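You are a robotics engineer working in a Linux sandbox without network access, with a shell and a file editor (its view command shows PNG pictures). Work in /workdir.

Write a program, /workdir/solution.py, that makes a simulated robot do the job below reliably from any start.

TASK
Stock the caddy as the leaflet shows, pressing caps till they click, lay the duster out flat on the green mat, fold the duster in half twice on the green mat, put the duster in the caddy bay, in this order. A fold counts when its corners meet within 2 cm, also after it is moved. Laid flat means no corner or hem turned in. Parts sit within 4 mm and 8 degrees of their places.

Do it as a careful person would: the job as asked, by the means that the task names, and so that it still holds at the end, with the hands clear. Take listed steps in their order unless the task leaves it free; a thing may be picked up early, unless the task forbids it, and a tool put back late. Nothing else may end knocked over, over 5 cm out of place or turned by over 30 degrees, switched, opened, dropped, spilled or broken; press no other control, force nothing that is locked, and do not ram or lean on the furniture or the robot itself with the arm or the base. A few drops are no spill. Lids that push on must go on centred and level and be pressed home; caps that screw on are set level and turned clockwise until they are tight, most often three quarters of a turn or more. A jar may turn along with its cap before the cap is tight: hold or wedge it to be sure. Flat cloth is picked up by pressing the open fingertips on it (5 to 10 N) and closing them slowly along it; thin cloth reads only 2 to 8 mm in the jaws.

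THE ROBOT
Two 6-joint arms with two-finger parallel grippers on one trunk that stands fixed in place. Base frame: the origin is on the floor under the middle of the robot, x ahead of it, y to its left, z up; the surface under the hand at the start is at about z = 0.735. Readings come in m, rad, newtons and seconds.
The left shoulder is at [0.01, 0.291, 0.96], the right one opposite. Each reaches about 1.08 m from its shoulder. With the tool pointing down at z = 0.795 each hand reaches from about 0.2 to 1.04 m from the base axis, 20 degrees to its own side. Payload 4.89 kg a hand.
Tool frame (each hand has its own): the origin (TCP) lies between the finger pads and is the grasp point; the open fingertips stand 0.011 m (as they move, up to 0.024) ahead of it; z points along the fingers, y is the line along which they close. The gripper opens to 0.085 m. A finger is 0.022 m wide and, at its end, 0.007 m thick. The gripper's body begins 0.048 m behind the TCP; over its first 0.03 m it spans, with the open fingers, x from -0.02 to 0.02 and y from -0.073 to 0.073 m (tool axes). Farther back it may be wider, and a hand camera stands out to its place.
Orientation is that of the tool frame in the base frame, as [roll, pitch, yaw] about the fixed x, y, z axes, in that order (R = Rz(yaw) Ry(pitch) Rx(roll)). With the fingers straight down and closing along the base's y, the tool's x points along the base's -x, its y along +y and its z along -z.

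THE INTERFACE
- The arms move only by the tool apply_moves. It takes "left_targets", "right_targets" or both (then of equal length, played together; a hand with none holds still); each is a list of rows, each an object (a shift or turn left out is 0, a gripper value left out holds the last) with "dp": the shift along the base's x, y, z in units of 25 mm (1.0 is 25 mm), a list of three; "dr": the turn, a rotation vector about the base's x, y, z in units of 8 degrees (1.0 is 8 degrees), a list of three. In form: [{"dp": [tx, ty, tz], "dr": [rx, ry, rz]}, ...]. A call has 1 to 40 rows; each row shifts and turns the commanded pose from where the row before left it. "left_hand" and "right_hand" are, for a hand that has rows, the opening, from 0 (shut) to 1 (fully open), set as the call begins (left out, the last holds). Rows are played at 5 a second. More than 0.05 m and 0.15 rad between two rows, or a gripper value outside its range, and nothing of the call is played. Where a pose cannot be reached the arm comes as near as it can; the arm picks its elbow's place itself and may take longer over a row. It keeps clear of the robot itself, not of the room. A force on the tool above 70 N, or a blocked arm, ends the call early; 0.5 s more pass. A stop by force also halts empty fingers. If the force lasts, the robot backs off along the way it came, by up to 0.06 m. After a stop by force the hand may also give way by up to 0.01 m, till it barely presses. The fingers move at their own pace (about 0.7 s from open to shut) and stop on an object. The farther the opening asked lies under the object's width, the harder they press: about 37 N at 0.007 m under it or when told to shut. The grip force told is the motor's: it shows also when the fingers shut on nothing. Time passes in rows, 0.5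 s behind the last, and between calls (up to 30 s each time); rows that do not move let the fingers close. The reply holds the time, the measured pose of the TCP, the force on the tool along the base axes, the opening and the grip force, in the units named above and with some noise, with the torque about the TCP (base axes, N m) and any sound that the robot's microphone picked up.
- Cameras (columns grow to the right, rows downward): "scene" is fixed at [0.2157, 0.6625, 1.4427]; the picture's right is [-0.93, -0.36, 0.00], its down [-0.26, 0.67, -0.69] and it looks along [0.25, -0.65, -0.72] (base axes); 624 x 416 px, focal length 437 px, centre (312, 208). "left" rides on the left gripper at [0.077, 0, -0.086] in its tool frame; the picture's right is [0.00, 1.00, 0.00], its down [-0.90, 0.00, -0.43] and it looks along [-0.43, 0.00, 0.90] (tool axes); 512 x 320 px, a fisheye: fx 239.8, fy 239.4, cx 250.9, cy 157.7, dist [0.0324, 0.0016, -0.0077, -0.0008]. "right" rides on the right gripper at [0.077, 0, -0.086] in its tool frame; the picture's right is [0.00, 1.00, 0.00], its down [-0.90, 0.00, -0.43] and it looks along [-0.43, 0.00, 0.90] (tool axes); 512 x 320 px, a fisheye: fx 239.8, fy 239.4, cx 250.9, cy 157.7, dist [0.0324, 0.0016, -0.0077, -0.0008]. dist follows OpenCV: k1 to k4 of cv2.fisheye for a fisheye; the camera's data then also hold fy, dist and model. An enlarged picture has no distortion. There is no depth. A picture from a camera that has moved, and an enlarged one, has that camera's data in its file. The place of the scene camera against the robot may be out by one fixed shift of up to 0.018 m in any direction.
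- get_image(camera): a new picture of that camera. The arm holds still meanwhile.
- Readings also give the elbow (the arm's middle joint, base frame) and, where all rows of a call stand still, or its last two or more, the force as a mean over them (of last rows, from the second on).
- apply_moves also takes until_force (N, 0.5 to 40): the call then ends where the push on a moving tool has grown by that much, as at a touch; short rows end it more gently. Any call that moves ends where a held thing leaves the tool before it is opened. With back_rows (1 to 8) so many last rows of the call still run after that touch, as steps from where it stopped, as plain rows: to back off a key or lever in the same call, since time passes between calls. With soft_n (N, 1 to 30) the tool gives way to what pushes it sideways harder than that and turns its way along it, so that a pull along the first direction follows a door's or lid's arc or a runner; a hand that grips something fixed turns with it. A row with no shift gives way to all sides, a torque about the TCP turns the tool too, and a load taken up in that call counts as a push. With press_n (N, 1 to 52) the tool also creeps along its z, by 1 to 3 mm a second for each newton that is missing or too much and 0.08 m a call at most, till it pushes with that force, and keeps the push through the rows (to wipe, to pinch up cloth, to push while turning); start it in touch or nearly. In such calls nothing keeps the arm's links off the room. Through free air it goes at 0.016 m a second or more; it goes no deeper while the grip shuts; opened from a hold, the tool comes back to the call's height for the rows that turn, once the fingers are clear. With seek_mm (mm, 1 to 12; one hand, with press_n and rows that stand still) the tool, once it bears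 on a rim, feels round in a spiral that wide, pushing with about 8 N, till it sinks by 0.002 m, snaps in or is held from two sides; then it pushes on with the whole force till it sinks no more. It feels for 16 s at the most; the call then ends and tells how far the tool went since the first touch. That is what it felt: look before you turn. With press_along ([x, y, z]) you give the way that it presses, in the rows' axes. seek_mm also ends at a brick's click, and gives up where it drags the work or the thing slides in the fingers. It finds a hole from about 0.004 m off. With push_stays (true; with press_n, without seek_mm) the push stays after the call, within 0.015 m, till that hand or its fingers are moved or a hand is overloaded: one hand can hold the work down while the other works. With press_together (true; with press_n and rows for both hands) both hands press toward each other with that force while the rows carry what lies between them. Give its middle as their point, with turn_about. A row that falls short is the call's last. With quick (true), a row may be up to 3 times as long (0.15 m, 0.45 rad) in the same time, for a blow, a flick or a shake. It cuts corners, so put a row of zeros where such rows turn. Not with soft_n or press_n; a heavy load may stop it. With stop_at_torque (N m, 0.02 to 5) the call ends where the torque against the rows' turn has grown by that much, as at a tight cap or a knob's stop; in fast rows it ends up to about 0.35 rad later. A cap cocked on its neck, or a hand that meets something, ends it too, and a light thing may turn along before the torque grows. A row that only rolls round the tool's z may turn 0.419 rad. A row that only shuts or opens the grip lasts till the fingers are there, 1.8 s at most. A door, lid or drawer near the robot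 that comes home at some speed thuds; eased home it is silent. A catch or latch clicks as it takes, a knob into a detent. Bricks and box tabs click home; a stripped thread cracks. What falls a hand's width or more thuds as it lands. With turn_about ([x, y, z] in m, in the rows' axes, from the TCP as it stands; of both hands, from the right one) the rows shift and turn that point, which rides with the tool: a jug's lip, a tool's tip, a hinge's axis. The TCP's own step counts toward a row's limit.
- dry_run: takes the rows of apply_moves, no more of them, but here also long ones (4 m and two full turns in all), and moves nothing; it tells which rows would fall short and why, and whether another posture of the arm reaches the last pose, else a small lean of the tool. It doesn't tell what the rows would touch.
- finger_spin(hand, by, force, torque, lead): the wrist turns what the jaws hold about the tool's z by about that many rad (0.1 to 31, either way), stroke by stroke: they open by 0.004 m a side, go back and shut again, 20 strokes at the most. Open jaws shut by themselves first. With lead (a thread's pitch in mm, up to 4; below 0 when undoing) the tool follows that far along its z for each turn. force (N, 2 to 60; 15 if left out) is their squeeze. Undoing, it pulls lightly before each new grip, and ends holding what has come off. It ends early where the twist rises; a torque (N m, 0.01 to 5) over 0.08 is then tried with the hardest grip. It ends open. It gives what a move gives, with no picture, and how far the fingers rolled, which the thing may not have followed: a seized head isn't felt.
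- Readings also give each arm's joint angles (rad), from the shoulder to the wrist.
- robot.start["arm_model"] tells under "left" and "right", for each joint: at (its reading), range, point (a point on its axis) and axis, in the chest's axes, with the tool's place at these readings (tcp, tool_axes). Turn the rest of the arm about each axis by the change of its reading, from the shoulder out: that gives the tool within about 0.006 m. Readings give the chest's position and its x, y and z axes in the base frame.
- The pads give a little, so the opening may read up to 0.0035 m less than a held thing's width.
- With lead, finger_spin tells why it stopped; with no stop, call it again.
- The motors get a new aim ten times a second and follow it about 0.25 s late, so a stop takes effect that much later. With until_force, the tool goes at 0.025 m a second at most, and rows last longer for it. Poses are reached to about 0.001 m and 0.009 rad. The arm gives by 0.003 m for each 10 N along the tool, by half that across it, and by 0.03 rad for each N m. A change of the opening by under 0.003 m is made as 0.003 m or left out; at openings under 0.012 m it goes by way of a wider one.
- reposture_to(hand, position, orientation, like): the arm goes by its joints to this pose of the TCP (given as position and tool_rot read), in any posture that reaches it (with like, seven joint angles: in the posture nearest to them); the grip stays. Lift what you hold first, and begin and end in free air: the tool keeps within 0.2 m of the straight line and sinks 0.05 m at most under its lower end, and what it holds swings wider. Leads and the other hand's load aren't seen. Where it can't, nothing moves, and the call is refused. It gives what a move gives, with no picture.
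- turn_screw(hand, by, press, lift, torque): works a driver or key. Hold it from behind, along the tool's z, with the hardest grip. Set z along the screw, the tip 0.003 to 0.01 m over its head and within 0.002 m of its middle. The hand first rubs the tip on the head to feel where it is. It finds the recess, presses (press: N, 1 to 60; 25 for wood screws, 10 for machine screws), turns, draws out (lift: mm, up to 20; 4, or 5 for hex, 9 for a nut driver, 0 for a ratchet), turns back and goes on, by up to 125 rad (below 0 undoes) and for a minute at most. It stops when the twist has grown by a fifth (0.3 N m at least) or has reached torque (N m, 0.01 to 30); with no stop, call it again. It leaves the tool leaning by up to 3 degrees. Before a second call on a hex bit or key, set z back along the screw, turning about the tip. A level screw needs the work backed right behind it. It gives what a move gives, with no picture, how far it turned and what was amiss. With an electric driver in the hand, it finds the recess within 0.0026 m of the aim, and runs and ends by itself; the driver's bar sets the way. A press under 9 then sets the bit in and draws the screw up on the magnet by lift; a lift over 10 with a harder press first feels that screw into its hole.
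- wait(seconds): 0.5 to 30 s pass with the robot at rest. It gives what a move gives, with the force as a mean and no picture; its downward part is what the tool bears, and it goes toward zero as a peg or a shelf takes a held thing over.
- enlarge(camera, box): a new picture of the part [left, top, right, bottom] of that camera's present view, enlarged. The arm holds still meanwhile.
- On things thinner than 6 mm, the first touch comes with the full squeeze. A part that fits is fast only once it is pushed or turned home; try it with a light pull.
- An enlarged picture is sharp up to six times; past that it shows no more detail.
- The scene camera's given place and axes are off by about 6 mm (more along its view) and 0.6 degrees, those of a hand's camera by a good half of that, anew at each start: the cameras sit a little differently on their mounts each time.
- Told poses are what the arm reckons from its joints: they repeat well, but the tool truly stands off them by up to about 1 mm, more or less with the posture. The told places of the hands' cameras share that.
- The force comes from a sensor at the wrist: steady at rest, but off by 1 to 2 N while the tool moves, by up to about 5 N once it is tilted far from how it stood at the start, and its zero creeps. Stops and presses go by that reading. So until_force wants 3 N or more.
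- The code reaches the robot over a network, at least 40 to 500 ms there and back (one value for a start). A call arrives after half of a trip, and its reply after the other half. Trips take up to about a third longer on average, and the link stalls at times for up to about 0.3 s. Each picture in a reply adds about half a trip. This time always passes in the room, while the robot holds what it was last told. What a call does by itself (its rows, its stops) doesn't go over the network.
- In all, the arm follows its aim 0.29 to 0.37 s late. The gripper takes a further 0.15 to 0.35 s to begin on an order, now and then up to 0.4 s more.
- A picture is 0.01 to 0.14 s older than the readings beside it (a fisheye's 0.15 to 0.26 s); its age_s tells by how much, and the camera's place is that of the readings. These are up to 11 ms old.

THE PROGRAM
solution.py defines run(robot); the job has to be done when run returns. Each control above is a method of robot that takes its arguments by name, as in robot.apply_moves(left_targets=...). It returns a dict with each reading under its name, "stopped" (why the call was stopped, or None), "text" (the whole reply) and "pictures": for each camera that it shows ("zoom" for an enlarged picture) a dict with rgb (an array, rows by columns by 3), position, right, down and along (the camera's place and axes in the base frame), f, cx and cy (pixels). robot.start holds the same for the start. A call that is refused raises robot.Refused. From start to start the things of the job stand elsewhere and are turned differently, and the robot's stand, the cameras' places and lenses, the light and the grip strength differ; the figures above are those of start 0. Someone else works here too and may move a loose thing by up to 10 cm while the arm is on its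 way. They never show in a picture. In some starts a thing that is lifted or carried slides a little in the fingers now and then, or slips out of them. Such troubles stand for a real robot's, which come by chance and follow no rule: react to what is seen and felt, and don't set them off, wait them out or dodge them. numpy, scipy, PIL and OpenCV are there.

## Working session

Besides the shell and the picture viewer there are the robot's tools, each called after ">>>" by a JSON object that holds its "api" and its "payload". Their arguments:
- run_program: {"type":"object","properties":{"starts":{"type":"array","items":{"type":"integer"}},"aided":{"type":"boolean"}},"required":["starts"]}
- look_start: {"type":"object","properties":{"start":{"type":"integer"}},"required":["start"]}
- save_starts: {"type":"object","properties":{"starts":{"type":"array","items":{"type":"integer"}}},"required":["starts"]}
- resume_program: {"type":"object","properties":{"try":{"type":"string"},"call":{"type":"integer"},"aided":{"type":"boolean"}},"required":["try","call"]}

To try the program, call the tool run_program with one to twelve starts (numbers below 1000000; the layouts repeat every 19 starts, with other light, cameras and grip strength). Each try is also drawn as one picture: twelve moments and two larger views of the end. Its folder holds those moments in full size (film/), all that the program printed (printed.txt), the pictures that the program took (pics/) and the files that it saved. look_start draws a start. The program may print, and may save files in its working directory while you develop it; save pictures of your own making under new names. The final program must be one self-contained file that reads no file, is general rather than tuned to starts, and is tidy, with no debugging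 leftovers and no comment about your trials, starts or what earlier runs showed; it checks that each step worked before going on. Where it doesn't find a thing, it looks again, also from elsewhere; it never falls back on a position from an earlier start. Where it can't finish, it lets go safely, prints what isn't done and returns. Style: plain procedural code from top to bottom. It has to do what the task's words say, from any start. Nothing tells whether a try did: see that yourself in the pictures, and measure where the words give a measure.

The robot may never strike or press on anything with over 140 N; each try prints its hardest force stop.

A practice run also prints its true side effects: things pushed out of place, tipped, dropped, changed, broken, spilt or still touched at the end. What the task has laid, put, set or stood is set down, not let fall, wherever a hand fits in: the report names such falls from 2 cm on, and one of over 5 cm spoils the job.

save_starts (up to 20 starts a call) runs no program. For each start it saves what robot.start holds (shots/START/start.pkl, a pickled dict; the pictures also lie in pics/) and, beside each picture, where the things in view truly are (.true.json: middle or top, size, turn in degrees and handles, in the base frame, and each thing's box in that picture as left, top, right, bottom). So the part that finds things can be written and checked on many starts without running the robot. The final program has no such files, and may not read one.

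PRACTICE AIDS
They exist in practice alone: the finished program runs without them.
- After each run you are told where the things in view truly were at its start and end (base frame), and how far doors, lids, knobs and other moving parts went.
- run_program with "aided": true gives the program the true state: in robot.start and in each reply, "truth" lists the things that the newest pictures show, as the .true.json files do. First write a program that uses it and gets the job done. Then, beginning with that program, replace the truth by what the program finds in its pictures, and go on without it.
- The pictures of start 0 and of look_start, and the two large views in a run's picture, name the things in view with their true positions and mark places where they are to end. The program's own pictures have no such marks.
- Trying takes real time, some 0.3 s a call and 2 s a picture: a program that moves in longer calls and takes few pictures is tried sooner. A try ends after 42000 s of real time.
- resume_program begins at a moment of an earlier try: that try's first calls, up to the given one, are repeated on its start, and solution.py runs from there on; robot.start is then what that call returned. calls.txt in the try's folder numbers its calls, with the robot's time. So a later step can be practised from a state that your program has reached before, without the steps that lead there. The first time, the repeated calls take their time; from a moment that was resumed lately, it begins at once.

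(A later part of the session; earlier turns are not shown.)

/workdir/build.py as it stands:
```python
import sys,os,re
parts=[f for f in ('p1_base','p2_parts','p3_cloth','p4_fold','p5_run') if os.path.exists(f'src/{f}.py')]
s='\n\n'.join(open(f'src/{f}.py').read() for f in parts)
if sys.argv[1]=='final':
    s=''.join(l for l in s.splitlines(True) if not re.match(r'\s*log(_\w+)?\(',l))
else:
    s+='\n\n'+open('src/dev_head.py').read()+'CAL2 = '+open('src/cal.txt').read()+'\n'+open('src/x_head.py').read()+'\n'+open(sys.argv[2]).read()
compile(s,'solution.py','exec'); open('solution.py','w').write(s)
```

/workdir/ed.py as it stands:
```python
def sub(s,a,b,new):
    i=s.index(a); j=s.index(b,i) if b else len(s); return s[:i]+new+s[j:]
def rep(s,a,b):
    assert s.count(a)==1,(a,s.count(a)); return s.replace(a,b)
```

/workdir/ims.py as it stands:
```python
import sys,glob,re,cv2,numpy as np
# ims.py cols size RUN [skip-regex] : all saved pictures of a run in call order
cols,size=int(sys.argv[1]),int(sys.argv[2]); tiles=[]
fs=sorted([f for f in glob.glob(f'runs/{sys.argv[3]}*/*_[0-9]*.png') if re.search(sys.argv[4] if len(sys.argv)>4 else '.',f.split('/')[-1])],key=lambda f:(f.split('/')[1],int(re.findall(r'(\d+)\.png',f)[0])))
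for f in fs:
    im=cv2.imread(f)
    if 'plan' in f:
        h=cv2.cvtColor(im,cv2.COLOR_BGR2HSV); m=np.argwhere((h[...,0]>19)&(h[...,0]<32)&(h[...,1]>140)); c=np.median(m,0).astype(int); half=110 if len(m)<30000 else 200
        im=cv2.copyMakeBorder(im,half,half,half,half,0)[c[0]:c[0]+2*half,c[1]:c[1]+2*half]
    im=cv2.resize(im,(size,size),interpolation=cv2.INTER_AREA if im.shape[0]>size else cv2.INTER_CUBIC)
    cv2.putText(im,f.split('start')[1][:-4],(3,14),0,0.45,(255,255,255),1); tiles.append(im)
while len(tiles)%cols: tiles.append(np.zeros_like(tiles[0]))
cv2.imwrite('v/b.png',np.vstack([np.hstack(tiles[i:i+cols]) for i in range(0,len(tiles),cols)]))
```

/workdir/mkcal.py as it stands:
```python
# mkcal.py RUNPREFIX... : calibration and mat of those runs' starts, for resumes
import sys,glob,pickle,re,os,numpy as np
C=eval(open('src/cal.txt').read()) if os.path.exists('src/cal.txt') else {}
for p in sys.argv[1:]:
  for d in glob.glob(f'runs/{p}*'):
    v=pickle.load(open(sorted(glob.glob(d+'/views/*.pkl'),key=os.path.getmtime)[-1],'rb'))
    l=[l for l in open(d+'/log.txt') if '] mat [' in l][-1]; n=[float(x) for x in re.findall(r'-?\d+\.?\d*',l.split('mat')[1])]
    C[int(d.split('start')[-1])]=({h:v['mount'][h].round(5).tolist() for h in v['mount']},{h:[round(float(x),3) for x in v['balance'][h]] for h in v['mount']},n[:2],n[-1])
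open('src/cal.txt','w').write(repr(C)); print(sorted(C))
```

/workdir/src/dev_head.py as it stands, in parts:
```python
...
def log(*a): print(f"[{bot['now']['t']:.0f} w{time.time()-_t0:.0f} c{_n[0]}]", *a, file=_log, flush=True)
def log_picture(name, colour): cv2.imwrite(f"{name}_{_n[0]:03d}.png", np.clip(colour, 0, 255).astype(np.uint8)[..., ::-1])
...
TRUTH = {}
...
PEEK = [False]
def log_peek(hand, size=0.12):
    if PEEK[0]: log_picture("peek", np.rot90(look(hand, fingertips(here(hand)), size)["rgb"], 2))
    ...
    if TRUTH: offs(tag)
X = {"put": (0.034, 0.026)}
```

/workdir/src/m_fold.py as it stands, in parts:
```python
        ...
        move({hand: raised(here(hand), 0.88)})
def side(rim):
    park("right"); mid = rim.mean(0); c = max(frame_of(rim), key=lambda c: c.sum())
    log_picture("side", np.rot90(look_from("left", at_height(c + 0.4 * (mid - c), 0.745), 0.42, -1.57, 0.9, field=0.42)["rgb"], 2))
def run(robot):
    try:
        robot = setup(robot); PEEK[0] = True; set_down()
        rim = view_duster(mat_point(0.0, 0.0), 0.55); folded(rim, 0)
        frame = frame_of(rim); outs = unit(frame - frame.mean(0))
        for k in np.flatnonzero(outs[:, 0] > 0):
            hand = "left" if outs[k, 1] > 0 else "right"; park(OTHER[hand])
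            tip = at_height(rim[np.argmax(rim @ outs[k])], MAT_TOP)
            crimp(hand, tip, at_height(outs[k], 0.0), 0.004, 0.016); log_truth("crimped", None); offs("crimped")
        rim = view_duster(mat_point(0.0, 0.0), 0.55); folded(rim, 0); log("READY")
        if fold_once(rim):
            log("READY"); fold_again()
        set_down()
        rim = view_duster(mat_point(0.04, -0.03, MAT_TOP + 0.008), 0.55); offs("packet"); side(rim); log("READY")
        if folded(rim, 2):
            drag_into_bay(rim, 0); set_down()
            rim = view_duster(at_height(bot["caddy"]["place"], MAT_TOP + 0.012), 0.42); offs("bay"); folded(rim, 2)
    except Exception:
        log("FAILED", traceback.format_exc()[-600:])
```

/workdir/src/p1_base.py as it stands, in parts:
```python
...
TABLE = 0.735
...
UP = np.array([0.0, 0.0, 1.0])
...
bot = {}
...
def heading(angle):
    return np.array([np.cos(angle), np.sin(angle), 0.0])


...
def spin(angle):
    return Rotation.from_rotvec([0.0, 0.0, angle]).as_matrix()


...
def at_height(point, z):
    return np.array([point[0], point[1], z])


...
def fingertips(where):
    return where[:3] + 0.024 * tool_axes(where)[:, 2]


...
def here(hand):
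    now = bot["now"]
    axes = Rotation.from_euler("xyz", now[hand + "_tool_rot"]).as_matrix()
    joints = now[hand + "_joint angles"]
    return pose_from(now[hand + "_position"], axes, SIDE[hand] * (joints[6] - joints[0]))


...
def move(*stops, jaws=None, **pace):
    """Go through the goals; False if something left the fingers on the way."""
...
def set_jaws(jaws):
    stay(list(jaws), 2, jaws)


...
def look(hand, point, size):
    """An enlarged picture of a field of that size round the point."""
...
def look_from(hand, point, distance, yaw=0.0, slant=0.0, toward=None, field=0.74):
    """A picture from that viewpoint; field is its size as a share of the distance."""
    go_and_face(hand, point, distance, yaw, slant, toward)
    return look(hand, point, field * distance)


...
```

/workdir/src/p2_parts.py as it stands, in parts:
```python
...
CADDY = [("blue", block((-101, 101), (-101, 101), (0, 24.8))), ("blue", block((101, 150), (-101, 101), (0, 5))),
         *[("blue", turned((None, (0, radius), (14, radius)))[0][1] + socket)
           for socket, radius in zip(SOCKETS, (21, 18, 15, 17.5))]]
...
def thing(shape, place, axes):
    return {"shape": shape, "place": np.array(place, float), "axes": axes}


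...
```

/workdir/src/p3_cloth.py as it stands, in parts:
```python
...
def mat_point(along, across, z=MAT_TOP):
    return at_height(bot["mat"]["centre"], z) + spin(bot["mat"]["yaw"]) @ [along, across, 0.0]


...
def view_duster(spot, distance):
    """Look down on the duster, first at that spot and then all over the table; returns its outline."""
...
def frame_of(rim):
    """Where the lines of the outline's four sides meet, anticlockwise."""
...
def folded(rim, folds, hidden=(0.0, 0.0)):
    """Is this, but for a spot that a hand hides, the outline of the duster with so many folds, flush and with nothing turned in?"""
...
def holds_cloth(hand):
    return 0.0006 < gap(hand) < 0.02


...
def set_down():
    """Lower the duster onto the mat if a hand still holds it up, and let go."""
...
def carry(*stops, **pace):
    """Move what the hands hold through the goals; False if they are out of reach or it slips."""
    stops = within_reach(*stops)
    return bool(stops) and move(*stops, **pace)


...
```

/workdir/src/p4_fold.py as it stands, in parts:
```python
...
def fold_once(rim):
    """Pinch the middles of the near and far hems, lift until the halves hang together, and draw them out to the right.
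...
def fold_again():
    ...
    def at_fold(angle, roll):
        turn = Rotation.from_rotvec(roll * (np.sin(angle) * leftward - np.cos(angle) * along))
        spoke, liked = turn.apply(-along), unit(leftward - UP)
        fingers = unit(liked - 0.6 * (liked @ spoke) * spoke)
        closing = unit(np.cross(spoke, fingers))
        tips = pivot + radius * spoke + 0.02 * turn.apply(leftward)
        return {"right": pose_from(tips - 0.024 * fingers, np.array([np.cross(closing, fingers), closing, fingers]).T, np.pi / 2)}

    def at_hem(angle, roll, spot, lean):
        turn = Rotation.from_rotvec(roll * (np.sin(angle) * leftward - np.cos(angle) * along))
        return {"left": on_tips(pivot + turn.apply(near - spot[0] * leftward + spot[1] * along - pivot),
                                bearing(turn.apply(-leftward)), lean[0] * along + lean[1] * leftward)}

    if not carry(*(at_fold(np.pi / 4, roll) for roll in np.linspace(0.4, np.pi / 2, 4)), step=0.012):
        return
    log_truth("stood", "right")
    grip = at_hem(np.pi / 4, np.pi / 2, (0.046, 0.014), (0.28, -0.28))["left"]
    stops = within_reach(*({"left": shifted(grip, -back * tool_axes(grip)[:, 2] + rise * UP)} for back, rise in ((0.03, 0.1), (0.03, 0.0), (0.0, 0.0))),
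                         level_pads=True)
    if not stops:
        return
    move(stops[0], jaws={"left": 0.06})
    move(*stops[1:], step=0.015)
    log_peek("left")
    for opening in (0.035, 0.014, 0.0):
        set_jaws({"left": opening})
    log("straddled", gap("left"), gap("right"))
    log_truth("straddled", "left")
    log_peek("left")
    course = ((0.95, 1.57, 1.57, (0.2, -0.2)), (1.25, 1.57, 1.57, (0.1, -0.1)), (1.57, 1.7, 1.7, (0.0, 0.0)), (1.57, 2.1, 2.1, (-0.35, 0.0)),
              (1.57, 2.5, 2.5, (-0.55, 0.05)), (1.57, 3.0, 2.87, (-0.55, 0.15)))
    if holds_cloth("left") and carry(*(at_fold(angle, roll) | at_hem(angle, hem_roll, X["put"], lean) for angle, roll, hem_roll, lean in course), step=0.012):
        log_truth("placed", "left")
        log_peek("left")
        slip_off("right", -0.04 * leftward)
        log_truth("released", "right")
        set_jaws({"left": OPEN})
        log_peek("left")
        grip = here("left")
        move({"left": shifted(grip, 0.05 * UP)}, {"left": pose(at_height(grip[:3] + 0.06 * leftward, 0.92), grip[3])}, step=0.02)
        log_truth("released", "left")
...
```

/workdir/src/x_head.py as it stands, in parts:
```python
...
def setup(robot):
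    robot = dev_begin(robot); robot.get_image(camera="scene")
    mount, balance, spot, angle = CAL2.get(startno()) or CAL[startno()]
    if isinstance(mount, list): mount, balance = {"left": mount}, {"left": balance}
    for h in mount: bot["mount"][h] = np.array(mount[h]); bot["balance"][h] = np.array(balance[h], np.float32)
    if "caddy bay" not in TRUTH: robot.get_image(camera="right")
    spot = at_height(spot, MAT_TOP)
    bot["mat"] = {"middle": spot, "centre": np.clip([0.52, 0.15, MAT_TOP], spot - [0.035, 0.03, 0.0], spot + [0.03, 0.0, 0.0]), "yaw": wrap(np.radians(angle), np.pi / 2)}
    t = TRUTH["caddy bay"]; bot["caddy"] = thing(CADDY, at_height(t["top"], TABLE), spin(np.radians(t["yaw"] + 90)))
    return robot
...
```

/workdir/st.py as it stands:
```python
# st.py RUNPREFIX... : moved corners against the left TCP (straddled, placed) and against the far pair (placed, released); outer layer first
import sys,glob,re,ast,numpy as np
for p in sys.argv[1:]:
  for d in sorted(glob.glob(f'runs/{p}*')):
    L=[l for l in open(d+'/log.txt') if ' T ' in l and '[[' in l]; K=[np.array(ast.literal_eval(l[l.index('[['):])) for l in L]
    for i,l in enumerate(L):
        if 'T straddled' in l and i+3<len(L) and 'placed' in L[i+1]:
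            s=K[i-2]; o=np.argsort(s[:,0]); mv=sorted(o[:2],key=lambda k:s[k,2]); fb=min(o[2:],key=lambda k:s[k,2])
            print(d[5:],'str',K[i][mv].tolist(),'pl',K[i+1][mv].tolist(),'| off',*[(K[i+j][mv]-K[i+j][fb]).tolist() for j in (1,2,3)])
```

```bash
cd /workdir; cut -c1-200 runs/071_start40/log.txt | sed 's/^\[[0-9]* w[0-9]* //' | head -70; python3 ims.py 5 280 071
```

```text
c7]  T view 0.99 0.75 [[359, 332, 744], [387, 47, 738], [678, 75, 738], [646, 354, 750]]
c7] folded? 0 share 0.99 [-6. -2.  1.  1.] [5. 7. 6. 4.] -2 6
c19]  T crimped 0.97 0.75 [[363, 328, 745], [390, 48, 738], [681, 72, 738], [647, 350, 750]]
c20]  OFF crimped 408 [[39, 199, 7], [-195, 43, 0], [-36, -202, 0], [193, -40, 12]] 0.75
c32]  T crimped 0.97 0.748 [[366, 331, 745], [390, 48, 738], [682, 71, 738], [646, 349, 743]]
c33]  OFF crimped 409 [[203, -8, 7], [10, 200, 0], [-206, 3, 0], [-7, -195, 5]] 0.748
c38]  T view 0.97 0.748 [[366, 331, 745], [390, 48, 738], [682, 71, 738], [646, 349, 743]]
c38] folded? 0 share 0.99 [-4. -1.  1.  2.] [ 4.  7.  7. 16.] -1 11
c38] READY
c49] pinched ['right', 'left'] [0.0023, 0.0029] [0.7655, 0.7649]
c55] READY
c60]  T view 0.51 0.757 [[369, 215, 741], [381, 219, 738], [676, 231, 738], [654, 237, 743]]
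c60] folded? 1 share 0.5 [-4.  2.  1. 13.] [ 5.  1. 20.] -2 17
c68]  T view 0.52 0.752 [[369, 215, 742], [381, 219, 738], [676, 231, 738], [654, 237, 743]]
c69]  OFF packet 307 [[-105, 109, 4], [-94, 103, 0], [104, -117, 0], [94, -96, 5]] 0.752
c73] READY
c73] folded? 2 share 0.49
```

View /workdir/v/b.png

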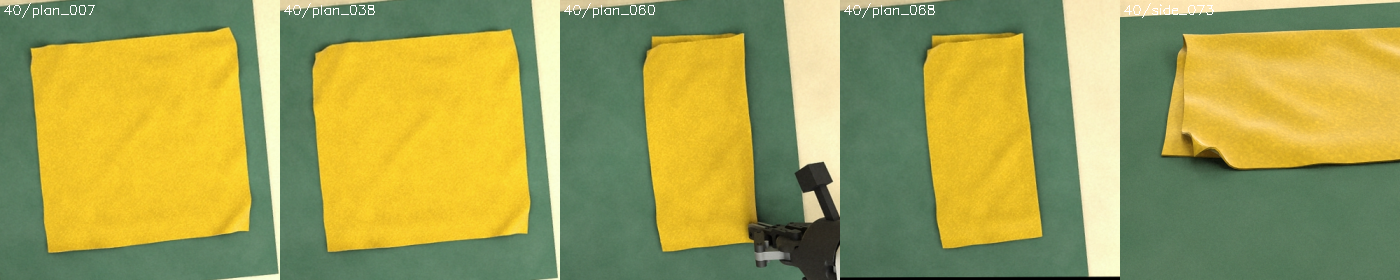

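```bash
cd /workdir
python3 - <<'E'
s=open('src/m_fold.py').read()
s=s[s.index('def side('):]
a=s.index('        frame = frame_of(rim); outs'); b=s.index('        if fold_once(rim):')
s=s[:a]+s[b:]
open('src/m_fold.py','w').write(s)
E
python3 build.py dev src/m_fold.py
```

```text
(no output)
```

>>> {"api": "resume_program", "payload": {"try": "066_start40", "call": 555, "aided": true}}

```text
start 40: the program ran to its end; ended at 1030 s after 102 calls; force stops 0; side effects: none; picture: runs/072_start40/film.png
truly, at the start (base frame, m): cleaning caddy middle [0.475, -0.072, 0.749], turned 140.0 degrees; cleaner bottle middle [0.577, -0.262, 0.779], turned 0.0 degrees; swab tube middle [0.833, -0.131, 0.77], turned 77.0 degrees; dusting brush middle [0.528, -0.29, 0.775], turned 178.0 degrees; air blower middle [0.412, -0.404, 0.787], turned 27.0 degrees; bottle cap middle [0.669, -0.326, 0.747], turned -144.0 degrees; tube cap middle [0.627, -0.388, 0.745], turned 21.0 degrees; brush cap middle [0.844, -0.256, 0.749], turned -104.0 degrees; duster middle [0.736, -0.087, 0.755], its own corners [[0.677, -0.132, 0.736], [0.651, -0.062, 0.756], [0.822, -0.056, 0.736], [0.803, -0.14, 0.743]], 23% lying open; green mat top [0.515, 0.222, 0.737], turned -85.0 degrees; caddy bay top [0.49, -0.053, 0.742], turned 140.0 degrees; short antenna middle [0.704, -0.443, 0.784], turned 95.0 degrees; radio housing middle [0.641, -0.519, 0.795], turned -85.0 degrees; leaflet middle [0.847, 0.241, 0.868], turned -86.0 degrees; antenna holder middle [0.704, -0.443, 0.747], turned -85.0 degrees; channel knob middle [0.537, -0.479, 0.745], turned 95.0 degrees
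truly, at the end (base frame, m): cleaning caddy middle [0.48, -0.225, 0.748], turned 116.0 degrees; cleaner bottle middle [0.421, -0.334, 0.785], turned 58.0 degrees; swab tube middle [0.401, -0.291, 0.776], turned -124.0 degrees; dusting brush middle [0.381, -0.252, 0.781], turned 113.0 degrees; air blower middle [0.359, -0.207, 0.793], turned -19.0 degrees; bottle cap middle [0.421, -0.334, 0.826], turned -125.0 degrees; tube cap middle [0.401, -0.291, 0.807], turned -64.0 degrees; brush cap middle [0.381, -0.252, 0.807], turned 130.0 degrees; duster middle [0.486, -0.239, 0.745], its own corners [[0.519, -0.136, 0.756], [0.455, -0.325, 0.767], [0.518, -0.137, 0.745], [0.516, -0.138, 0.748]], 26% lying open; green mat top [0.515, 0.222, 0.737], turned -85.0 degrees; caddy bay top [0.502, -0.214, 0.741], turned 116.0 degrees; red tape gun middle [0.455, 0.532, 0.764], turned 15.0 degrees; short antenna middle [0.704, -0.443, 0.784], turned 95.0 degrees; spares carton right wall middle [0.42, 0.745, 0.74], turned to 2.0 degrees (shut 90.0, open 0.0); spares carton right top flap middle [0.51, 0.754, 0.74], turned to -0.0 degrees (shut 90.0, open 0.0); spares carton back wall middle [0.417, 0.781, 0.747], turned to 178.0 degrees (shut 90.0, open 0.0)
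truly, parts that move: spares carton right wall turns from 90 (shut) to 0 (open) degrees: 2 at the start, 2 to 2 on the way, 2 at the end; spares carton right top flap turns from 90 (shut) to 0 (open) degrees: -0 at the start, -0 to -0 on the way, -0 at the end; spares carton back wall turns from 90 (shut) to 0 (open) degrees: 178 at the start, 178 to 178 on the way, 178 at the end
```

```bash
cd /workdir; d=$(ls -d runs/07*_start40 | tail -1); echo $d; cut -c1-200 $d/log.txt | sed 's/^\[[0-9]* w[0-9]* //' | head -70; python3 st.py ${d:5:3}; python3 ims.py 5 280 ${d:5:3}
```

```text
runs/072_start40
c7]  T view 0.99 0.75 [[359, 332, 744], [387, 47, 738], [678, 75, 738], [646, 354, 750]]
c7] folded? 0 share 0.99 [-6. -2.  1.  1.] [5. 7. 6. 3.] -2 6
c18] pinched ['right', 'left'] [0.0023, 0.0029] [0.7654, 0.7647]
c24] READY
c29]  T view 0.51 0.757 [[367, 215, 742], [370, 218, 738], [662, 246, 743], [656, 242, 754]]
c29] folded? 1 share 0.49 [-5.  2. -1.  2.] [6. 1. 5.] -2 4
c29] radius 0.1271 0.0012
c32]  T stood 0.43 0.834 [[-83, 77, -87], [-82, 78, -92], [211, 108, -87], [205, 104, -76]]
c39] straddled 0.002 0.0023
c40]  T straddled 0.42 0.834 [[-27, 13, -44], [-26, 13, -49], [268, 44, -45], [262, 40, -34]]
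c44]  T placed 0.27 0.779 [[-10, 42, -29], [-92, -2, -49], [10, 40, -49], [7, 38, -44]]
c49]  T released 0.27 0.78 [[-12, 186, -168], [-97, 142, -185], [6, 183, -187], [3, 181, -182]]
c53]  T released 0.27 0.77 [[18, -26, -170], [-87, -64, -174], [16, -22, -177], [15, -23, -176]]
c64]  T view 0.27 0.765 [[664, 243, 749], [532, 99, 765], [662, 246, 743], [661, 245, 744]]
c65]  OFF packet 197 [[36, 33, 6], [-102, -105, 22], [34, 36, 0], [33, 35, 1]] 0.765
c69] READY
c69] folded? 2 share 0.25 [-2. -1. -0.  4.] [7. 4. 2. 3.] -3 5
c74] track [0.2 0.2 0. ] 0.8 0.0 0.062
c84] scooped 0.0 0.001 0.0035
c85]  OFF scooped 198 [[38, 31, 5], [-108, -100, 20], [36, 34, 0], [35, 34, 1]] 0.763
c101]  T view 0.26 0.767 [[519, -136, 756], [455, -325, 767], [518, -137, 745], [516, -138, 748]]
c102]  OFF bay 200 [[38, 34, 11], [-109, -101, 22], [37, 33, 0], [34, 34, 3]] 0.767
c102] folded? 2 share 0.25 [-4. -3.  1.  5.] [4. 5. 1. 5.] -2 4
072_start40 str [[-26, 13, -49], [-27, 13, -44]] pl [[-92, -2, -49], [-10, 42, -29]] | off [[-102, -42, 0], [-20, 2, 20]] [[-103, -41, 2], [-18, 3, 19]] [[-103, -42, 3], [2, -4, 7]]
```

View /workdir/v/b.png

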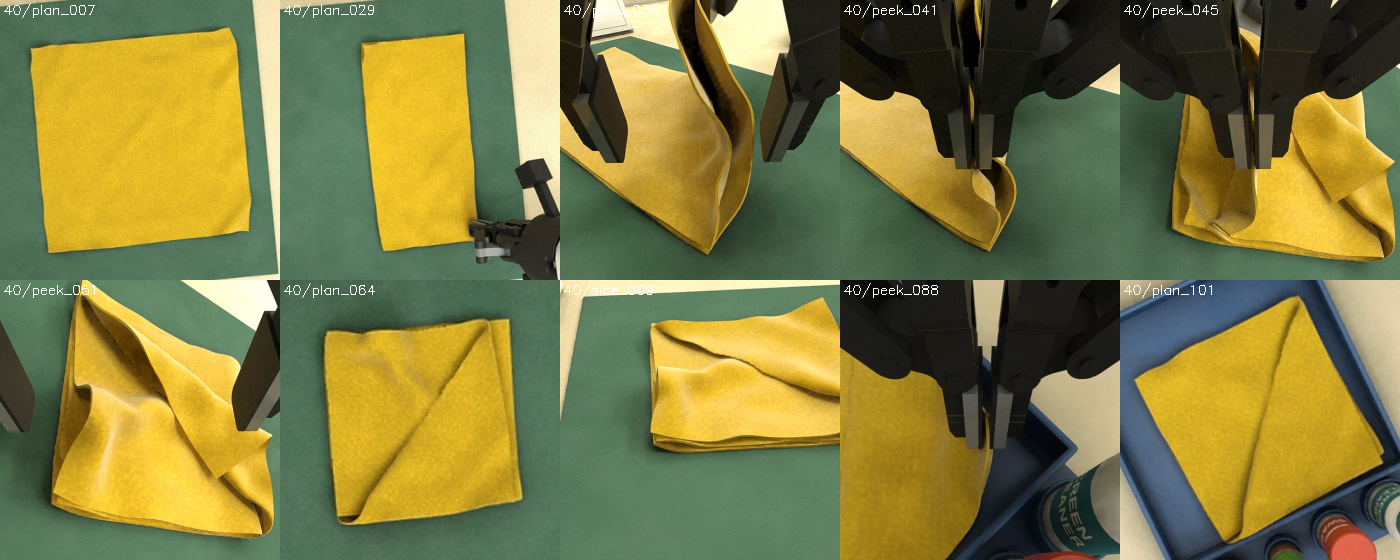

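```bash
cd /workdir
python3 - <<'E'
from ed import sub,rep
s=open('src/p4_fold.py').read()
s=rep(s,'tips = pivot + radius * spoke + 0.02 * turn.apply(leftward)','tips = pivot + radius * spoke + 0.02 * turn.apply(leftward) + X["taut"] * np.sin(roll) * np.sin(2 * angle) * UP')
s=rep(s,'(0.046, 0.014), (0.28, -0.28))','X["take"], (0.28, -0.28))')
s=rep(s,'((0.03, 0.1), (0.03, 0.0), (0.0, 0.0))),','((0.03, 0.1), (0.03, 0.0), (-0.007, 0.0), (-0.003, 0.0), (0.0, 0.0))),')
s=rep(s,'''    move(*stops[1:], step=0.015)
    log_peek("left")
    for opening in (0.035, 0.014, 0.0):
        set_jaws({"left": opening})
''','''    log_side()
    move(*stops[1:3], step=0.015)
    log_peek("left")
    for stop, opening in ((stops[3], 0.035), (stops[4], 0.014)):
        move(stop, jaws={"left": opening})
    set_jaws({"left": 0.0})
''')
open('src/p4_fold.py','w').write(s)
s=open('src/dev_head.py').read()
s=rep(s,'X = {"put": (0.034, 0.026)}','''def log_side():
    if PEEK[0]: log_picture("peek", np.rot90(look("left", fingertips(here("right")) + [-0.04, 0.04, -0.06], 0.2)["rgb"], 2))
X = {"put": (0.036, 0.026), "take": (0.05, 0.016), "taut": 0.011}''')
open('src/dev_head.py','w').write(s)
s=open('src/m_fold.py').read()
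s=rep(s,'''; set_down()
        rim = view_duster(mat_point(0.0, 0.0), 0.55); folded(rim, 0)
        if fold_once(rim):''','''
        if holds_cloth("right") or fold_once(view_duster(mat_point(0.0, 0.0), 0.55)):''')
s=rep(s,'if folded(rim, 2):','if folded(rim, 2) and 0:')
open('src/m_fold.py','w').write(s)
E
python3 build.py dev src/m_fold.py; sed -n 577,582p runs/072_start40/calls.txt | tr '\n' ';'
cat > last.sh <<'E'
#!/bin/bash
# last.sh [cols size regex] : log and pictures of the newest run
d=$(ls -d runs/* | tail -1); echo $d $(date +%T); cut -c1-170 $d/log.txt | sed 's/^\[[0-9]* w[0-9]* //' | grep -v " T released\| T placed\| T straddled" | head -60; python3 st.py ${d:5:3}; python3 ims.py ${1:-4} ${2:-300} ${d:5:3} "${3:-.}"
E
chmod +x last.sh
```

```text
577 886.3 s apply_moves;578 889.1 s apply_moves;579 890.6 s apply_moves;580 892.6 s apply_moves;581 892.8 s dry_run;582 895.0 s apply_moves;
```

>>> {"api": "resume_program", "payload": {"try": "072_start40", "call": 579, "aided": true}}

```text
start 40: the program ran to its end; ended at 967 s after 49 calls; force stops 0; side effects: none; picture: runs/073_start40/film.png
truly, at the start (base frame, m): cleaning caddy middle [0.475, -0.072, 0.749], turned 140.0 degrees; cleaner bottle middle [0.577, -0.262, 0.779], turned 0.0 degrees; swab tube middle [0.833, -0.131, 0.77], turned 77.0 degrees; dusting brush middle [0.528, -0.29, 0.775], turned 178.0 degrees; air blower middle [0.412, -0.404, 0.787], turned 27.0 degrees; bottle cap middle [0.669, -0.326, 0.747], turned -144.0 degrees; tube cap middle [0.627, -0.388, 0.745], turned 21.0 degrees; brush cap middle [0.844, -0.256, 0.749], turned -104.0 degrees; duster middle [0.736, -0.087, 0.755], its own corners [[0.677, -0.132, 0.736], [0.651, -0.062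, 0.756], [0.822, -0.056, 0.736], [0.803, -0.14, 0.743]], 23% lying open; green mat top [0.515, 0.222, 0.737], turned -85.0 degrees; caddy bay top [0.49, -0.053, 0.742], turned 140.0 degrees; short antenna middle [0.704, -0.443, 0.784], turned 95.0 degrees; radio housing middle [0.641, -0.519, 0.795], turned -85.0 degrees; leaflet middle [0.847, 0.241, 0.868], turned -86.0 degrees; antenna holder middle [0.704, -0.443, 0.747], turned -85.0 degrees; channel knob middle [0.537, -0.479, 0.745], turned 95.0 degrees
truly, at the end (base frame, m): cleaning caddy middle [0.48, -0.225, 0.748], turned 116.0 degrees; cleaner bottle middle [0.421, -0.334, 0.785], turned 58.0 degrees; swab tube middle [0.401, -0.291, 0.776], turned -124.0 degrees; dusting brush middle [0.381, -0.252, 0.781], turned 113.0 degrees; air blower middle [0.359, -0.207, 0.793], turned -19.0 degrees; bottle cap middle [0.421, -0.334, 0.826], turned -125.0 degrees; tube cap middle [0.401, -0.291, 0.807], turned -64.0 degrees; brush cap middle [0.381, -0.252, 0.807], turned 130.0 degrees; duster middle [0.598, 0.175, 0.743], its own corners [[0.669, 0.243, 0.751], [0.648, 0.256, 0.747], [0.662, 0.246, 0.742], [0.661, 0.247, 0.743]], 27% lying open; green mat top [0.515, 0.222, 0.737], turned -85.0 degrees; caddy bay top [0.502, -0.214, 0.741], turned 116.0 degrees; red tape gun middle [0.455, 0.532, 0.764], turned 15.0 degrees; leaflet middle [0.847, 0.241, 0.868], turned -86.0 degrees; radio housing middle [0.641, -0.519, 0.795], turned -85.0 degrees; channel knob middle [0.537, -0.479, 0.745], turned 95.0 degrees; volume knob middle [0.515, -0.561, 0.743], turned 95.0 degrees
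truly, parts that move: spares carton back wall turns from 90 (shut) to 0 (open) degrees: 178 at the start, 178 to 178 on the way, 178 at the end; spares carton right bottom flap turns from 90 (shut) to 0 (open) degrees: -0 at the start, -0 to -0 on the way, -0 at the end; spares carton back top flap turns from 90 (shut) to 0 (open) degrees: 0 at the start, 0 to 0 on the way, 0 at the end; spares carton back bottom flap turns from 90 (shut) to 0 (open) degrees: 0 at the start, 0 to 0 on the way, 0 at the end
```

```bash
cd /workdir && ./last.sh
```

```text
runs/073_start40 16:03:08
c3] READY
c8]  T view 0.51 0.757 [[367, 215, 742], [370, 218, 738], [662, 246, 743], [656, 242, 754]]
c8] folded? 1 share 0.49 [-5.  2. -1.  2.] [5. 1. 5.] -2 4
c8] radius 0.1272 0.0008
c11]  T stood 0.41 0.846 [[-81, 81, -93], [-82, 77, -103], [211, 108, -99], [205, 104, -88]]
c19] straddled 0.0023 0.0023
c44]  T view 0.27 0.765 [[669, 243, 751], [648, 256, 747], [662, 246, 742], [661, 247, 743]]
c45]  OFF packet 25 [[9, -6, 9], [-11, 9, 5], [2, -2, 0], [1, -1, 1]] 0.765
c49] READY
c49] folded? 2 share 0.25 [-5. -5.  0.  7.] [ 1.  1.  1. 12.] -5 9
073_start40 str [[-25, 13, -49], [-25, 20, -43]] pl [[-15, 52, -25], [-8, 47, -21]] | off [[-25, 10, 23], [-18, 5, 27]] [[-26, 12, 25], [-5, 0, 23]] [[-14, 10, 5], [7, -3, 9]]
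```

View /workdir/v/b.png

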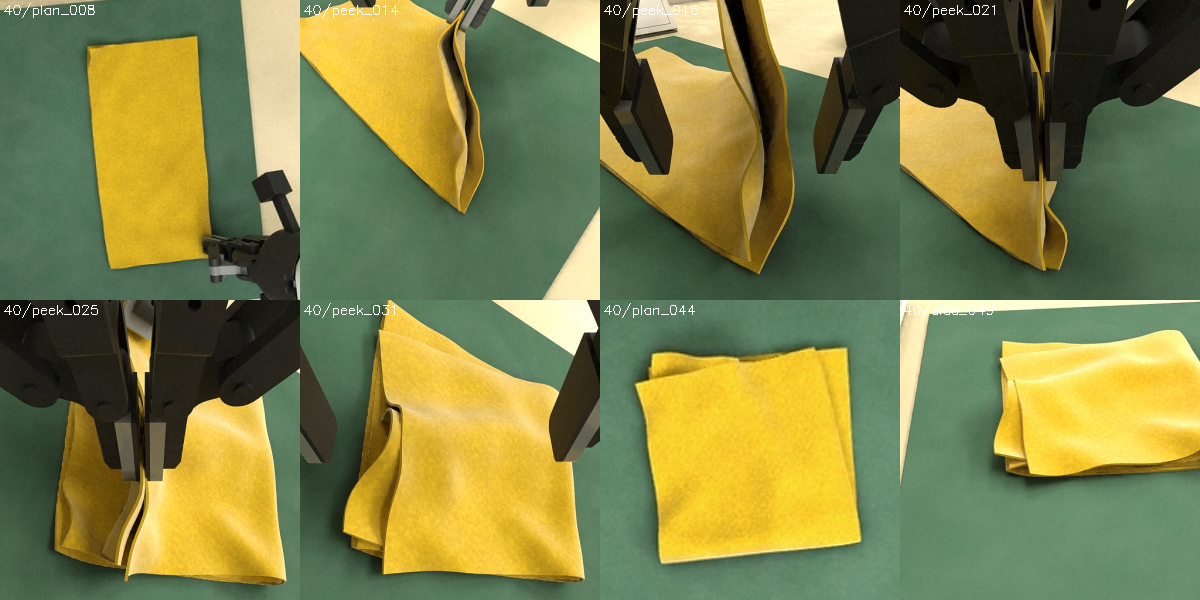

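```bash
cd /workdir && python3 - <<'E'
from ed import sub,rep
s=open('src/dev_head.py').read()
s=rep(s,'"put": (0.036, 0.026)','"put": (0.048, 0.028)')
open('src/dev_head.py','w').write(s)
s=open('src/m_fold.py').read()
s=rep(s,'''at_height(c + 0.4 * (mid - c), 0.745), 0.42, -1.57, 0.9, field=0.42)["rgb"], 2))''','''at_height(mid + [0, 0.05], 0.745), 0.42, -1.57, 1.0, field=0.48)["rgb"], 2))
    log_picture("diag", np.rot90(look_from("left", at_height(mid, 0.745), 0.33, -2.2, 0.62, field=0.7)["rgb"], 2))''')
open('src/m_fold.py','w').write(s)
s=open('src/p4_fold.py').read()
s=rep(s,'''    log_side()
    move(*stops[1:3], step=0.015)
    log_peek("left")
''','''    move(*stops[1:3], step=0.015)
''')
open('src/p4_fold.py','w').write(s)
E
python3 build.py dev src/m_fold.py
```

```text
(no output)
```

>>> {"api": "resume_program", "payload": {"try": "072_start40", "call": 579, "aided": true}}

```text
start 40: the program ran to its end; ended at 892 s after 4 calls; force stops 0; side effects: duster is still touched; picture: runs/074_start40/film.png
truly, at the start (base frame, m): cleaning caddy middle [0.475, -0.072, 0.749], turned 140.0 degrees; cleaner bottle middle [0.577, -0.262, 0.779], turned 0.0 degrees; swab tube middle [0.833, -0.131, 0.77], turned 77.0 degrees; dusting brush middle [0.528, -0.29, 0.775], turned 178.0 degrees; air blower middle [0.412, -0.404, 0.787], turned 27.0 degrees; bottle cap middle [0.669, -0.326, 0.747], turned -144.0 degrees; tube cap middle [0.627, -0.388, 0.745], turned 21.0 degrees; brush cap middle [0.844, -0.256, 0.749], turned -104.0 degrees; duster middle [0.736, -0.087, 0.755], its own corners [[0.677, -0.132, 0.736], [0.651, -0.062, 0.756], [0.822, -0.056, 0.736], [0.803, -0.14, 0.743]], 23% lying open; green mat top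 [0.515, 0.222, 0.737], turned -85.0 degrees; caddy bay top [0.49, -0.053, 0.742], turned 140.0 degrees; short antenna middle [0.704, -0.443, 0.784], turned 95.0 degrees; radio housing middle [0.641, -0.519, 0.795], turned -85.0 degrees; leaflet middle [0.847, 0.241, 0.868], turned -86.0 degrees; antenna holder middle [0.704, -0.443, 0.747], turned -85.0 degrees; channel knob middle [0.537, -0.479, 0.745], turned 95.0 degrees
truly, at the end (base frame, m): cleaning caddy middle [0.48, -0.225, 0.748], turned 116.0 degrees; cleaner bottle middle [0.421, -0.334, 0.785], turned 58.0 degrees; swab tube middle [0.401, -0.291, 0.776], turned -124.0 degrees; air blower middle [0.359, -0.207, 0.793], turned -19.0 degrees; tube cap middle [0.401, -0.291, 0.807], turned -64.0 degrees; brush cap middle [0.381, -0.252, 0.807], turned 130.0 degrees; duster middle [0.522, 0.165, 0.74], its own corners [[0.367, 0.215, 0.743], [0.37, 0.218, 0.738], [0.662, 0.246, 0.743], [0.656, 0.242, 0.754]], 51% lying open; green mat top [0.515, 0.222, 0.737], turned -85.0 degrees; leaflet middle [0.847, 0.241, 0.868], turned -86.0 degrees
```

```bash
cd /workdir && ./last.sh 3 340 'peek|side|diag|plan_0[3-9]'
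```

```text
runs/074_start40 16:06:36
c4] FAILED Traceback (most recent call last):
  File "solution.py", line 1895, in run
    robot = setup(robot); PEEK[0] = True
  File "solution.py", line 1871, in setup
    t = TRUTH["caddy bay"]; bot["caddy"] = thing(CADDY, at_height(t["top"], TABLE), spin(np.radians(t["yaw"] + 90)))
        ~~~~~^^^^^^^^^^^^^
KeyError: 'caddy bay'
Traceback (most recent call last):
  File "/workdir/ims.py", line 13, in <module>
    cv2.imwrite('v/b.png',np.vstack([np.hstack(tiles[i:i+cols]) for i in range(0,len(tiles),cols)]))
                          ~~~~~~~~~^^^^^^^^^^^^^^^^^^^^^^^^^^^^^^^^^^^^^^^^^^^^^^^^^^^^^^^^^^^^^^^^
ValueError: need at least one array to concatenate
```

View /workdir/v/b.png

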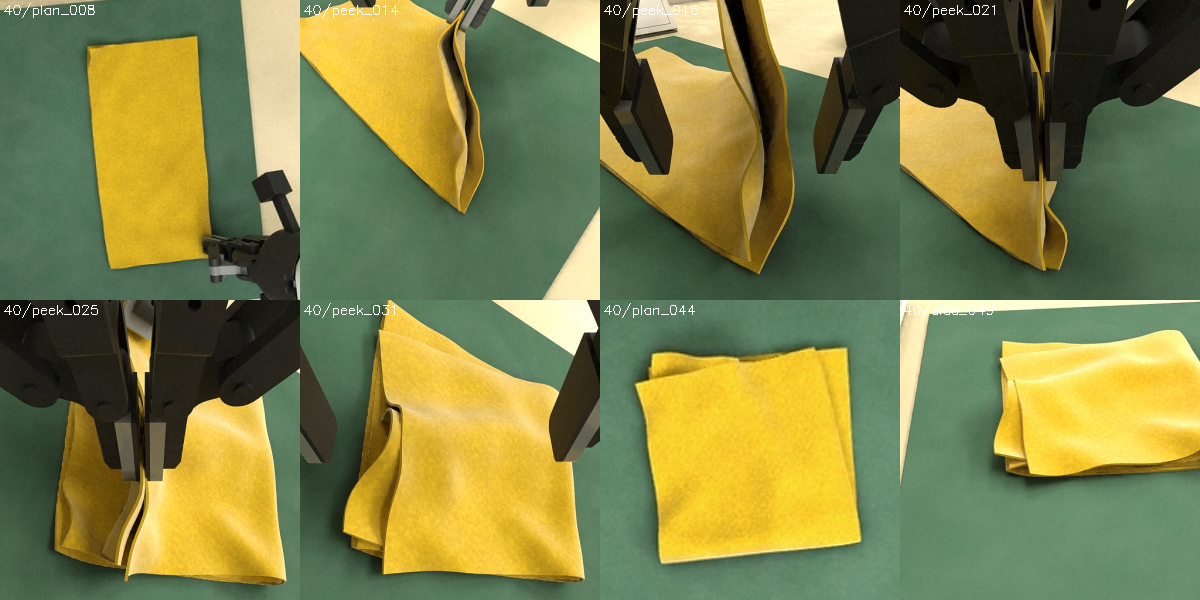

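```bash
cd /workdir && python3 - <<'E'
from ed import sub,rep
s=open('src/x_head.py').read()
s=rep(s,'''    if "caddy bay" not in TRUTH: robot.get_image(camera="right")
''','')
s=rep(s,'''t = TRUTH["caddy bay"]; bot["caddy"] = thing(CADDY, at_height(t["top"], TABLE), spin(np.radians(t["yaw"] + 90)))''',
'''t = TRUTH.get("cleaning caddy") or {"centre": spot + [-0.04, -0.44, 0], "yaw": 115}; a = np.radians(t["yaw"] + 90)
    bot["caddy"] = thing(CADDY, at_height(t["centre"], TABLE) - 0.0245 * heading(a), spin(a))''')
open('src/x_head.py','w').write(s)
E
python3 build.py dev src/m_fold.py
```

```text
(no output)
```

>>> {"api": "resume_program", "payload": {"try": "072_start40", "call": 579, "aided": true}}

```text
start 40: the program ran to its end; ended at 971 s after 51 calls; force stops 0; side effects: none; picture: runs/075_start40/film.png
truly, at the start (base frame, m): cleaning caddy middle [0.475, -0.072, 0.749], turned 140.0 degrees; cleaner bottle middle [0.577, -0.262, 0.779], turned 0.0 degrees; swab tube middle [0.833, -0.131, 0.77], turned 77.0 degrees; dusting brush middle [0.528, -0.29, 0.775], turned 178.0 degrees; air blower middle [0.412, -0.404, 0.787], turned 27.0 degrees; bottle cap middle [0.669, -0.326, 0.747], turned -144.0 degrees; tube cap middle [0.627, -0.388, 0.745], turned 21.0 degrees; brush cap middle [0.844, -0.256, 0.749], turned -104.0 degrees; duster middle [0.736, -0.087, 0.755], its own corners [[0.677, -0.132, 0.736], [0.651, -0.062, 0.756], [0.822, -0.056, 0.736], [0.803, -0.14, 0.743]], 23% lying open; green mat top [0.515, 0.222, 0.737], turned -85.0 degrees; caddy bay top [0.49, -0.053, 0.742], turned 140.0 degrees; short antenna middle [0.704, -0.443, 0.784], turned 95.0 degrees; radio housing middle [0.641, -0.519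, 0.795], turned -85.0 degrees; leaflet middle [0.847, 0.241, 0.868], turned -86.0 degrees; antenna holder middle [0.704, -0.443, 0.747], turned -85.0 degrees; channel knob middle [0.537, -0.479, 0.745], turned 95.0 degrees
truly, at the end (base frame, m): cleaning caddy middle [0.48, -0.225, 0.748], turned 116.0 degrees; cleaner bottle middle [0.421, -0.334, 0.785], turned 58.0 degrees; swab tube middle [0.401, -0.291, 0.776], turned -124.0 degrees; dusting brush middle [0.381, -0.252, 0.781], turned 113.0 degrees; air blower middle [0.359, -0.207, 0.793], turned -19.0 degrees; bottle cap middle [0.421, -0.334, 0.826], turned -125.0 degrees; tube cap middle [0.401, -0.291, 0.807], turned -64.0 degrees; brush cap middle [0.381, -0.252, 0.807], turned 130.0 degrees; duster middle [0.6, 0.17, 0.743], its own corners [[0.68, 0.214, 0.738], [0.648, 0.241, 0.751], [0.662, 0.246, 0.743], [0.658, 0.245, 0.747]], 27% lying open; green mat top [0.515, 0.222, 0.737], turned -85.0 degrees; caddy bay top [0.502, -0.214, 0.741], turned 116.0 degrees; leaflet middle [0.847, 0.241, 0.868], turned -86.0 degrees; radio housing middle [0.641, -0.519, 0.795], turned -85.0 degrees; channel knob middle [0.537, -0.479, 0.745], turned 95.0 degrees; volume knob middle [0.515, -0.561, 0.743], turned 95.0 degrees; short antenna middle [0.704, -0.443, 0.784], turned 95.0 degrees
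truly, parts that move: spares carton back wall turns from 90 (shut) to 0 (open) degrees: 178 at the start, 178 to 178 on the way, 178 at the end; spares carton right bottom flap turns from 90 (shut) to 0 (open) degrees: -0 at the start, -0 to -0 on the way, -0 at the end; spares carton back top flap turns from 90 (shut) to 0 (open) degrees: 0 at the start, 0 to 0 on the way, 0 at the end; spares carton back bottom flap turns from 90 (shut) to 0 (open) degrees: 0 at the start, 0 to 0 on the way, 0 at the end
```

```bash
cd /workdir && ./last.sh 3 340 'peek|side|diag|plan_0[3-9]'
```

```text
runs/075_start40 16:15:06
c3] READY
c8]  T view 0.51 0.757 [[367, 215, 742], [370, 218, 738], [662, 246, 743], [656, 242, 754]]
c8] folded? 1 share 0.49 [-5.  2. -1.  2.] [6. 1. 5.] -2 4
c8] radius 0.1271 0.0008
c11]  T stood 0.41 0.846 [[-81, 81, -93], [-82, 77, -102], [211, 108, -99], [205, 104, -88]]
c17] straddled 0.0023 0.0023
c42]  T view 0.27 0.771 [[680, 214, 738], [648, 241, 751], [662, 246, 743], [658, 245, 747]]
c43]  OFF packet 44 [[17, -23, 0], [-14, 5, 13], [0, 9, 5], [-4, 9, 9]] 0.771
c51] READY
c51] folded? 2 share 0.24 [-11.  -2.   1.  10.] [ 4.  2.  1. 20.] -6 16
075_start40 str [[-26, 13, -49], [-26, 21, -42]] pl [[-23, 52, -25], [3, 42, -26]] | off [[-35, 0, 23], [-9, -10, 22]] [[-35, 1, 24], [-9, -9, 23]] [[-15, -5, 8], [18, -32, -5]]
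```

View /workdir/v/b.png

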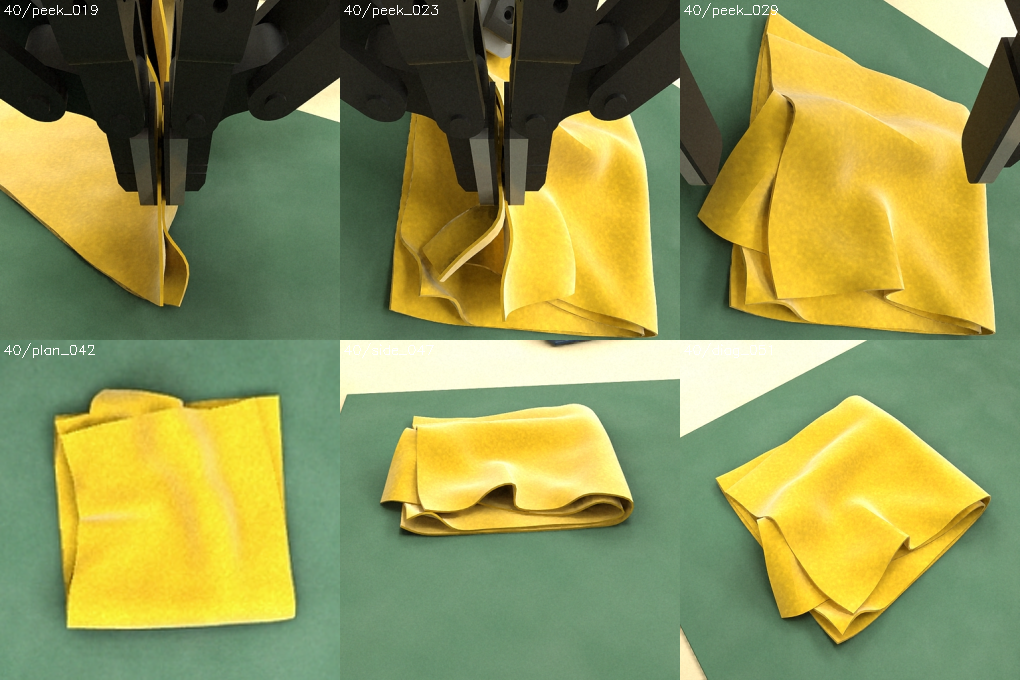

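```bash
cd /workdir
python3 - <<'E'
from ed import sub,rep
s=open('src/dev_head.py').read()
s=s[:s.index('X = {')]+'X = {"put": (0.038, 0.022), "take": (0.038, 0.011), "taut": 0.011}\n'
open('src/dev_head.py','w').write(s)
s=open('src/p4_fold.py').read()
s=rep(s,'X["taut"] * np.sin(roll) * np.sin(2 * angle) * UP','X["taut"] * np.sin(roll) * UP')
s=rep(s,'''    def at_hem(angle, roll, spot, lean):''','''    def at_hem(angle, roll, spot, lean, lift=0.0):''')
s=rep(s,'''spot[1] * along - pivot),
''','''spot[1] * along - pivot) + lift * UP,
''')
s=rep(s,'(-0.007, 0.0), (-0.003, 0.0), (0.0, 0.0))','(-0.006, 0.0), (-0.002, 0.0), (0.0, 0.0))')
s=rep(s,'''    if holds_cloth("left") and carry(*(at_fold(angle, roll) | at_hem(angle, hem_roll, X["put"], lean) for angle, roll, hem_roll, lean in course), step=0.012):
''','''    stops = [at_fold(angle, roll) | at_hem(angle, hem_roll, X["put" if roll > 2.6 else "take"], lean, X["taut"] * np.sin(roll)) for angle, roll, hem_roll, lean in course]
    for part in (stops[:1], stops[1:3], stops[3:5]):
        carry(*part, step=0.012); log_peek("left", 0.16)
    if holds_cloth("left") and carry(*stops[5:], step=0.012):
''')
open('src/p4_fold.py','w').write(s)
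E
python3 build.py dev src/m_fold.py
```

```text
(no output)
```

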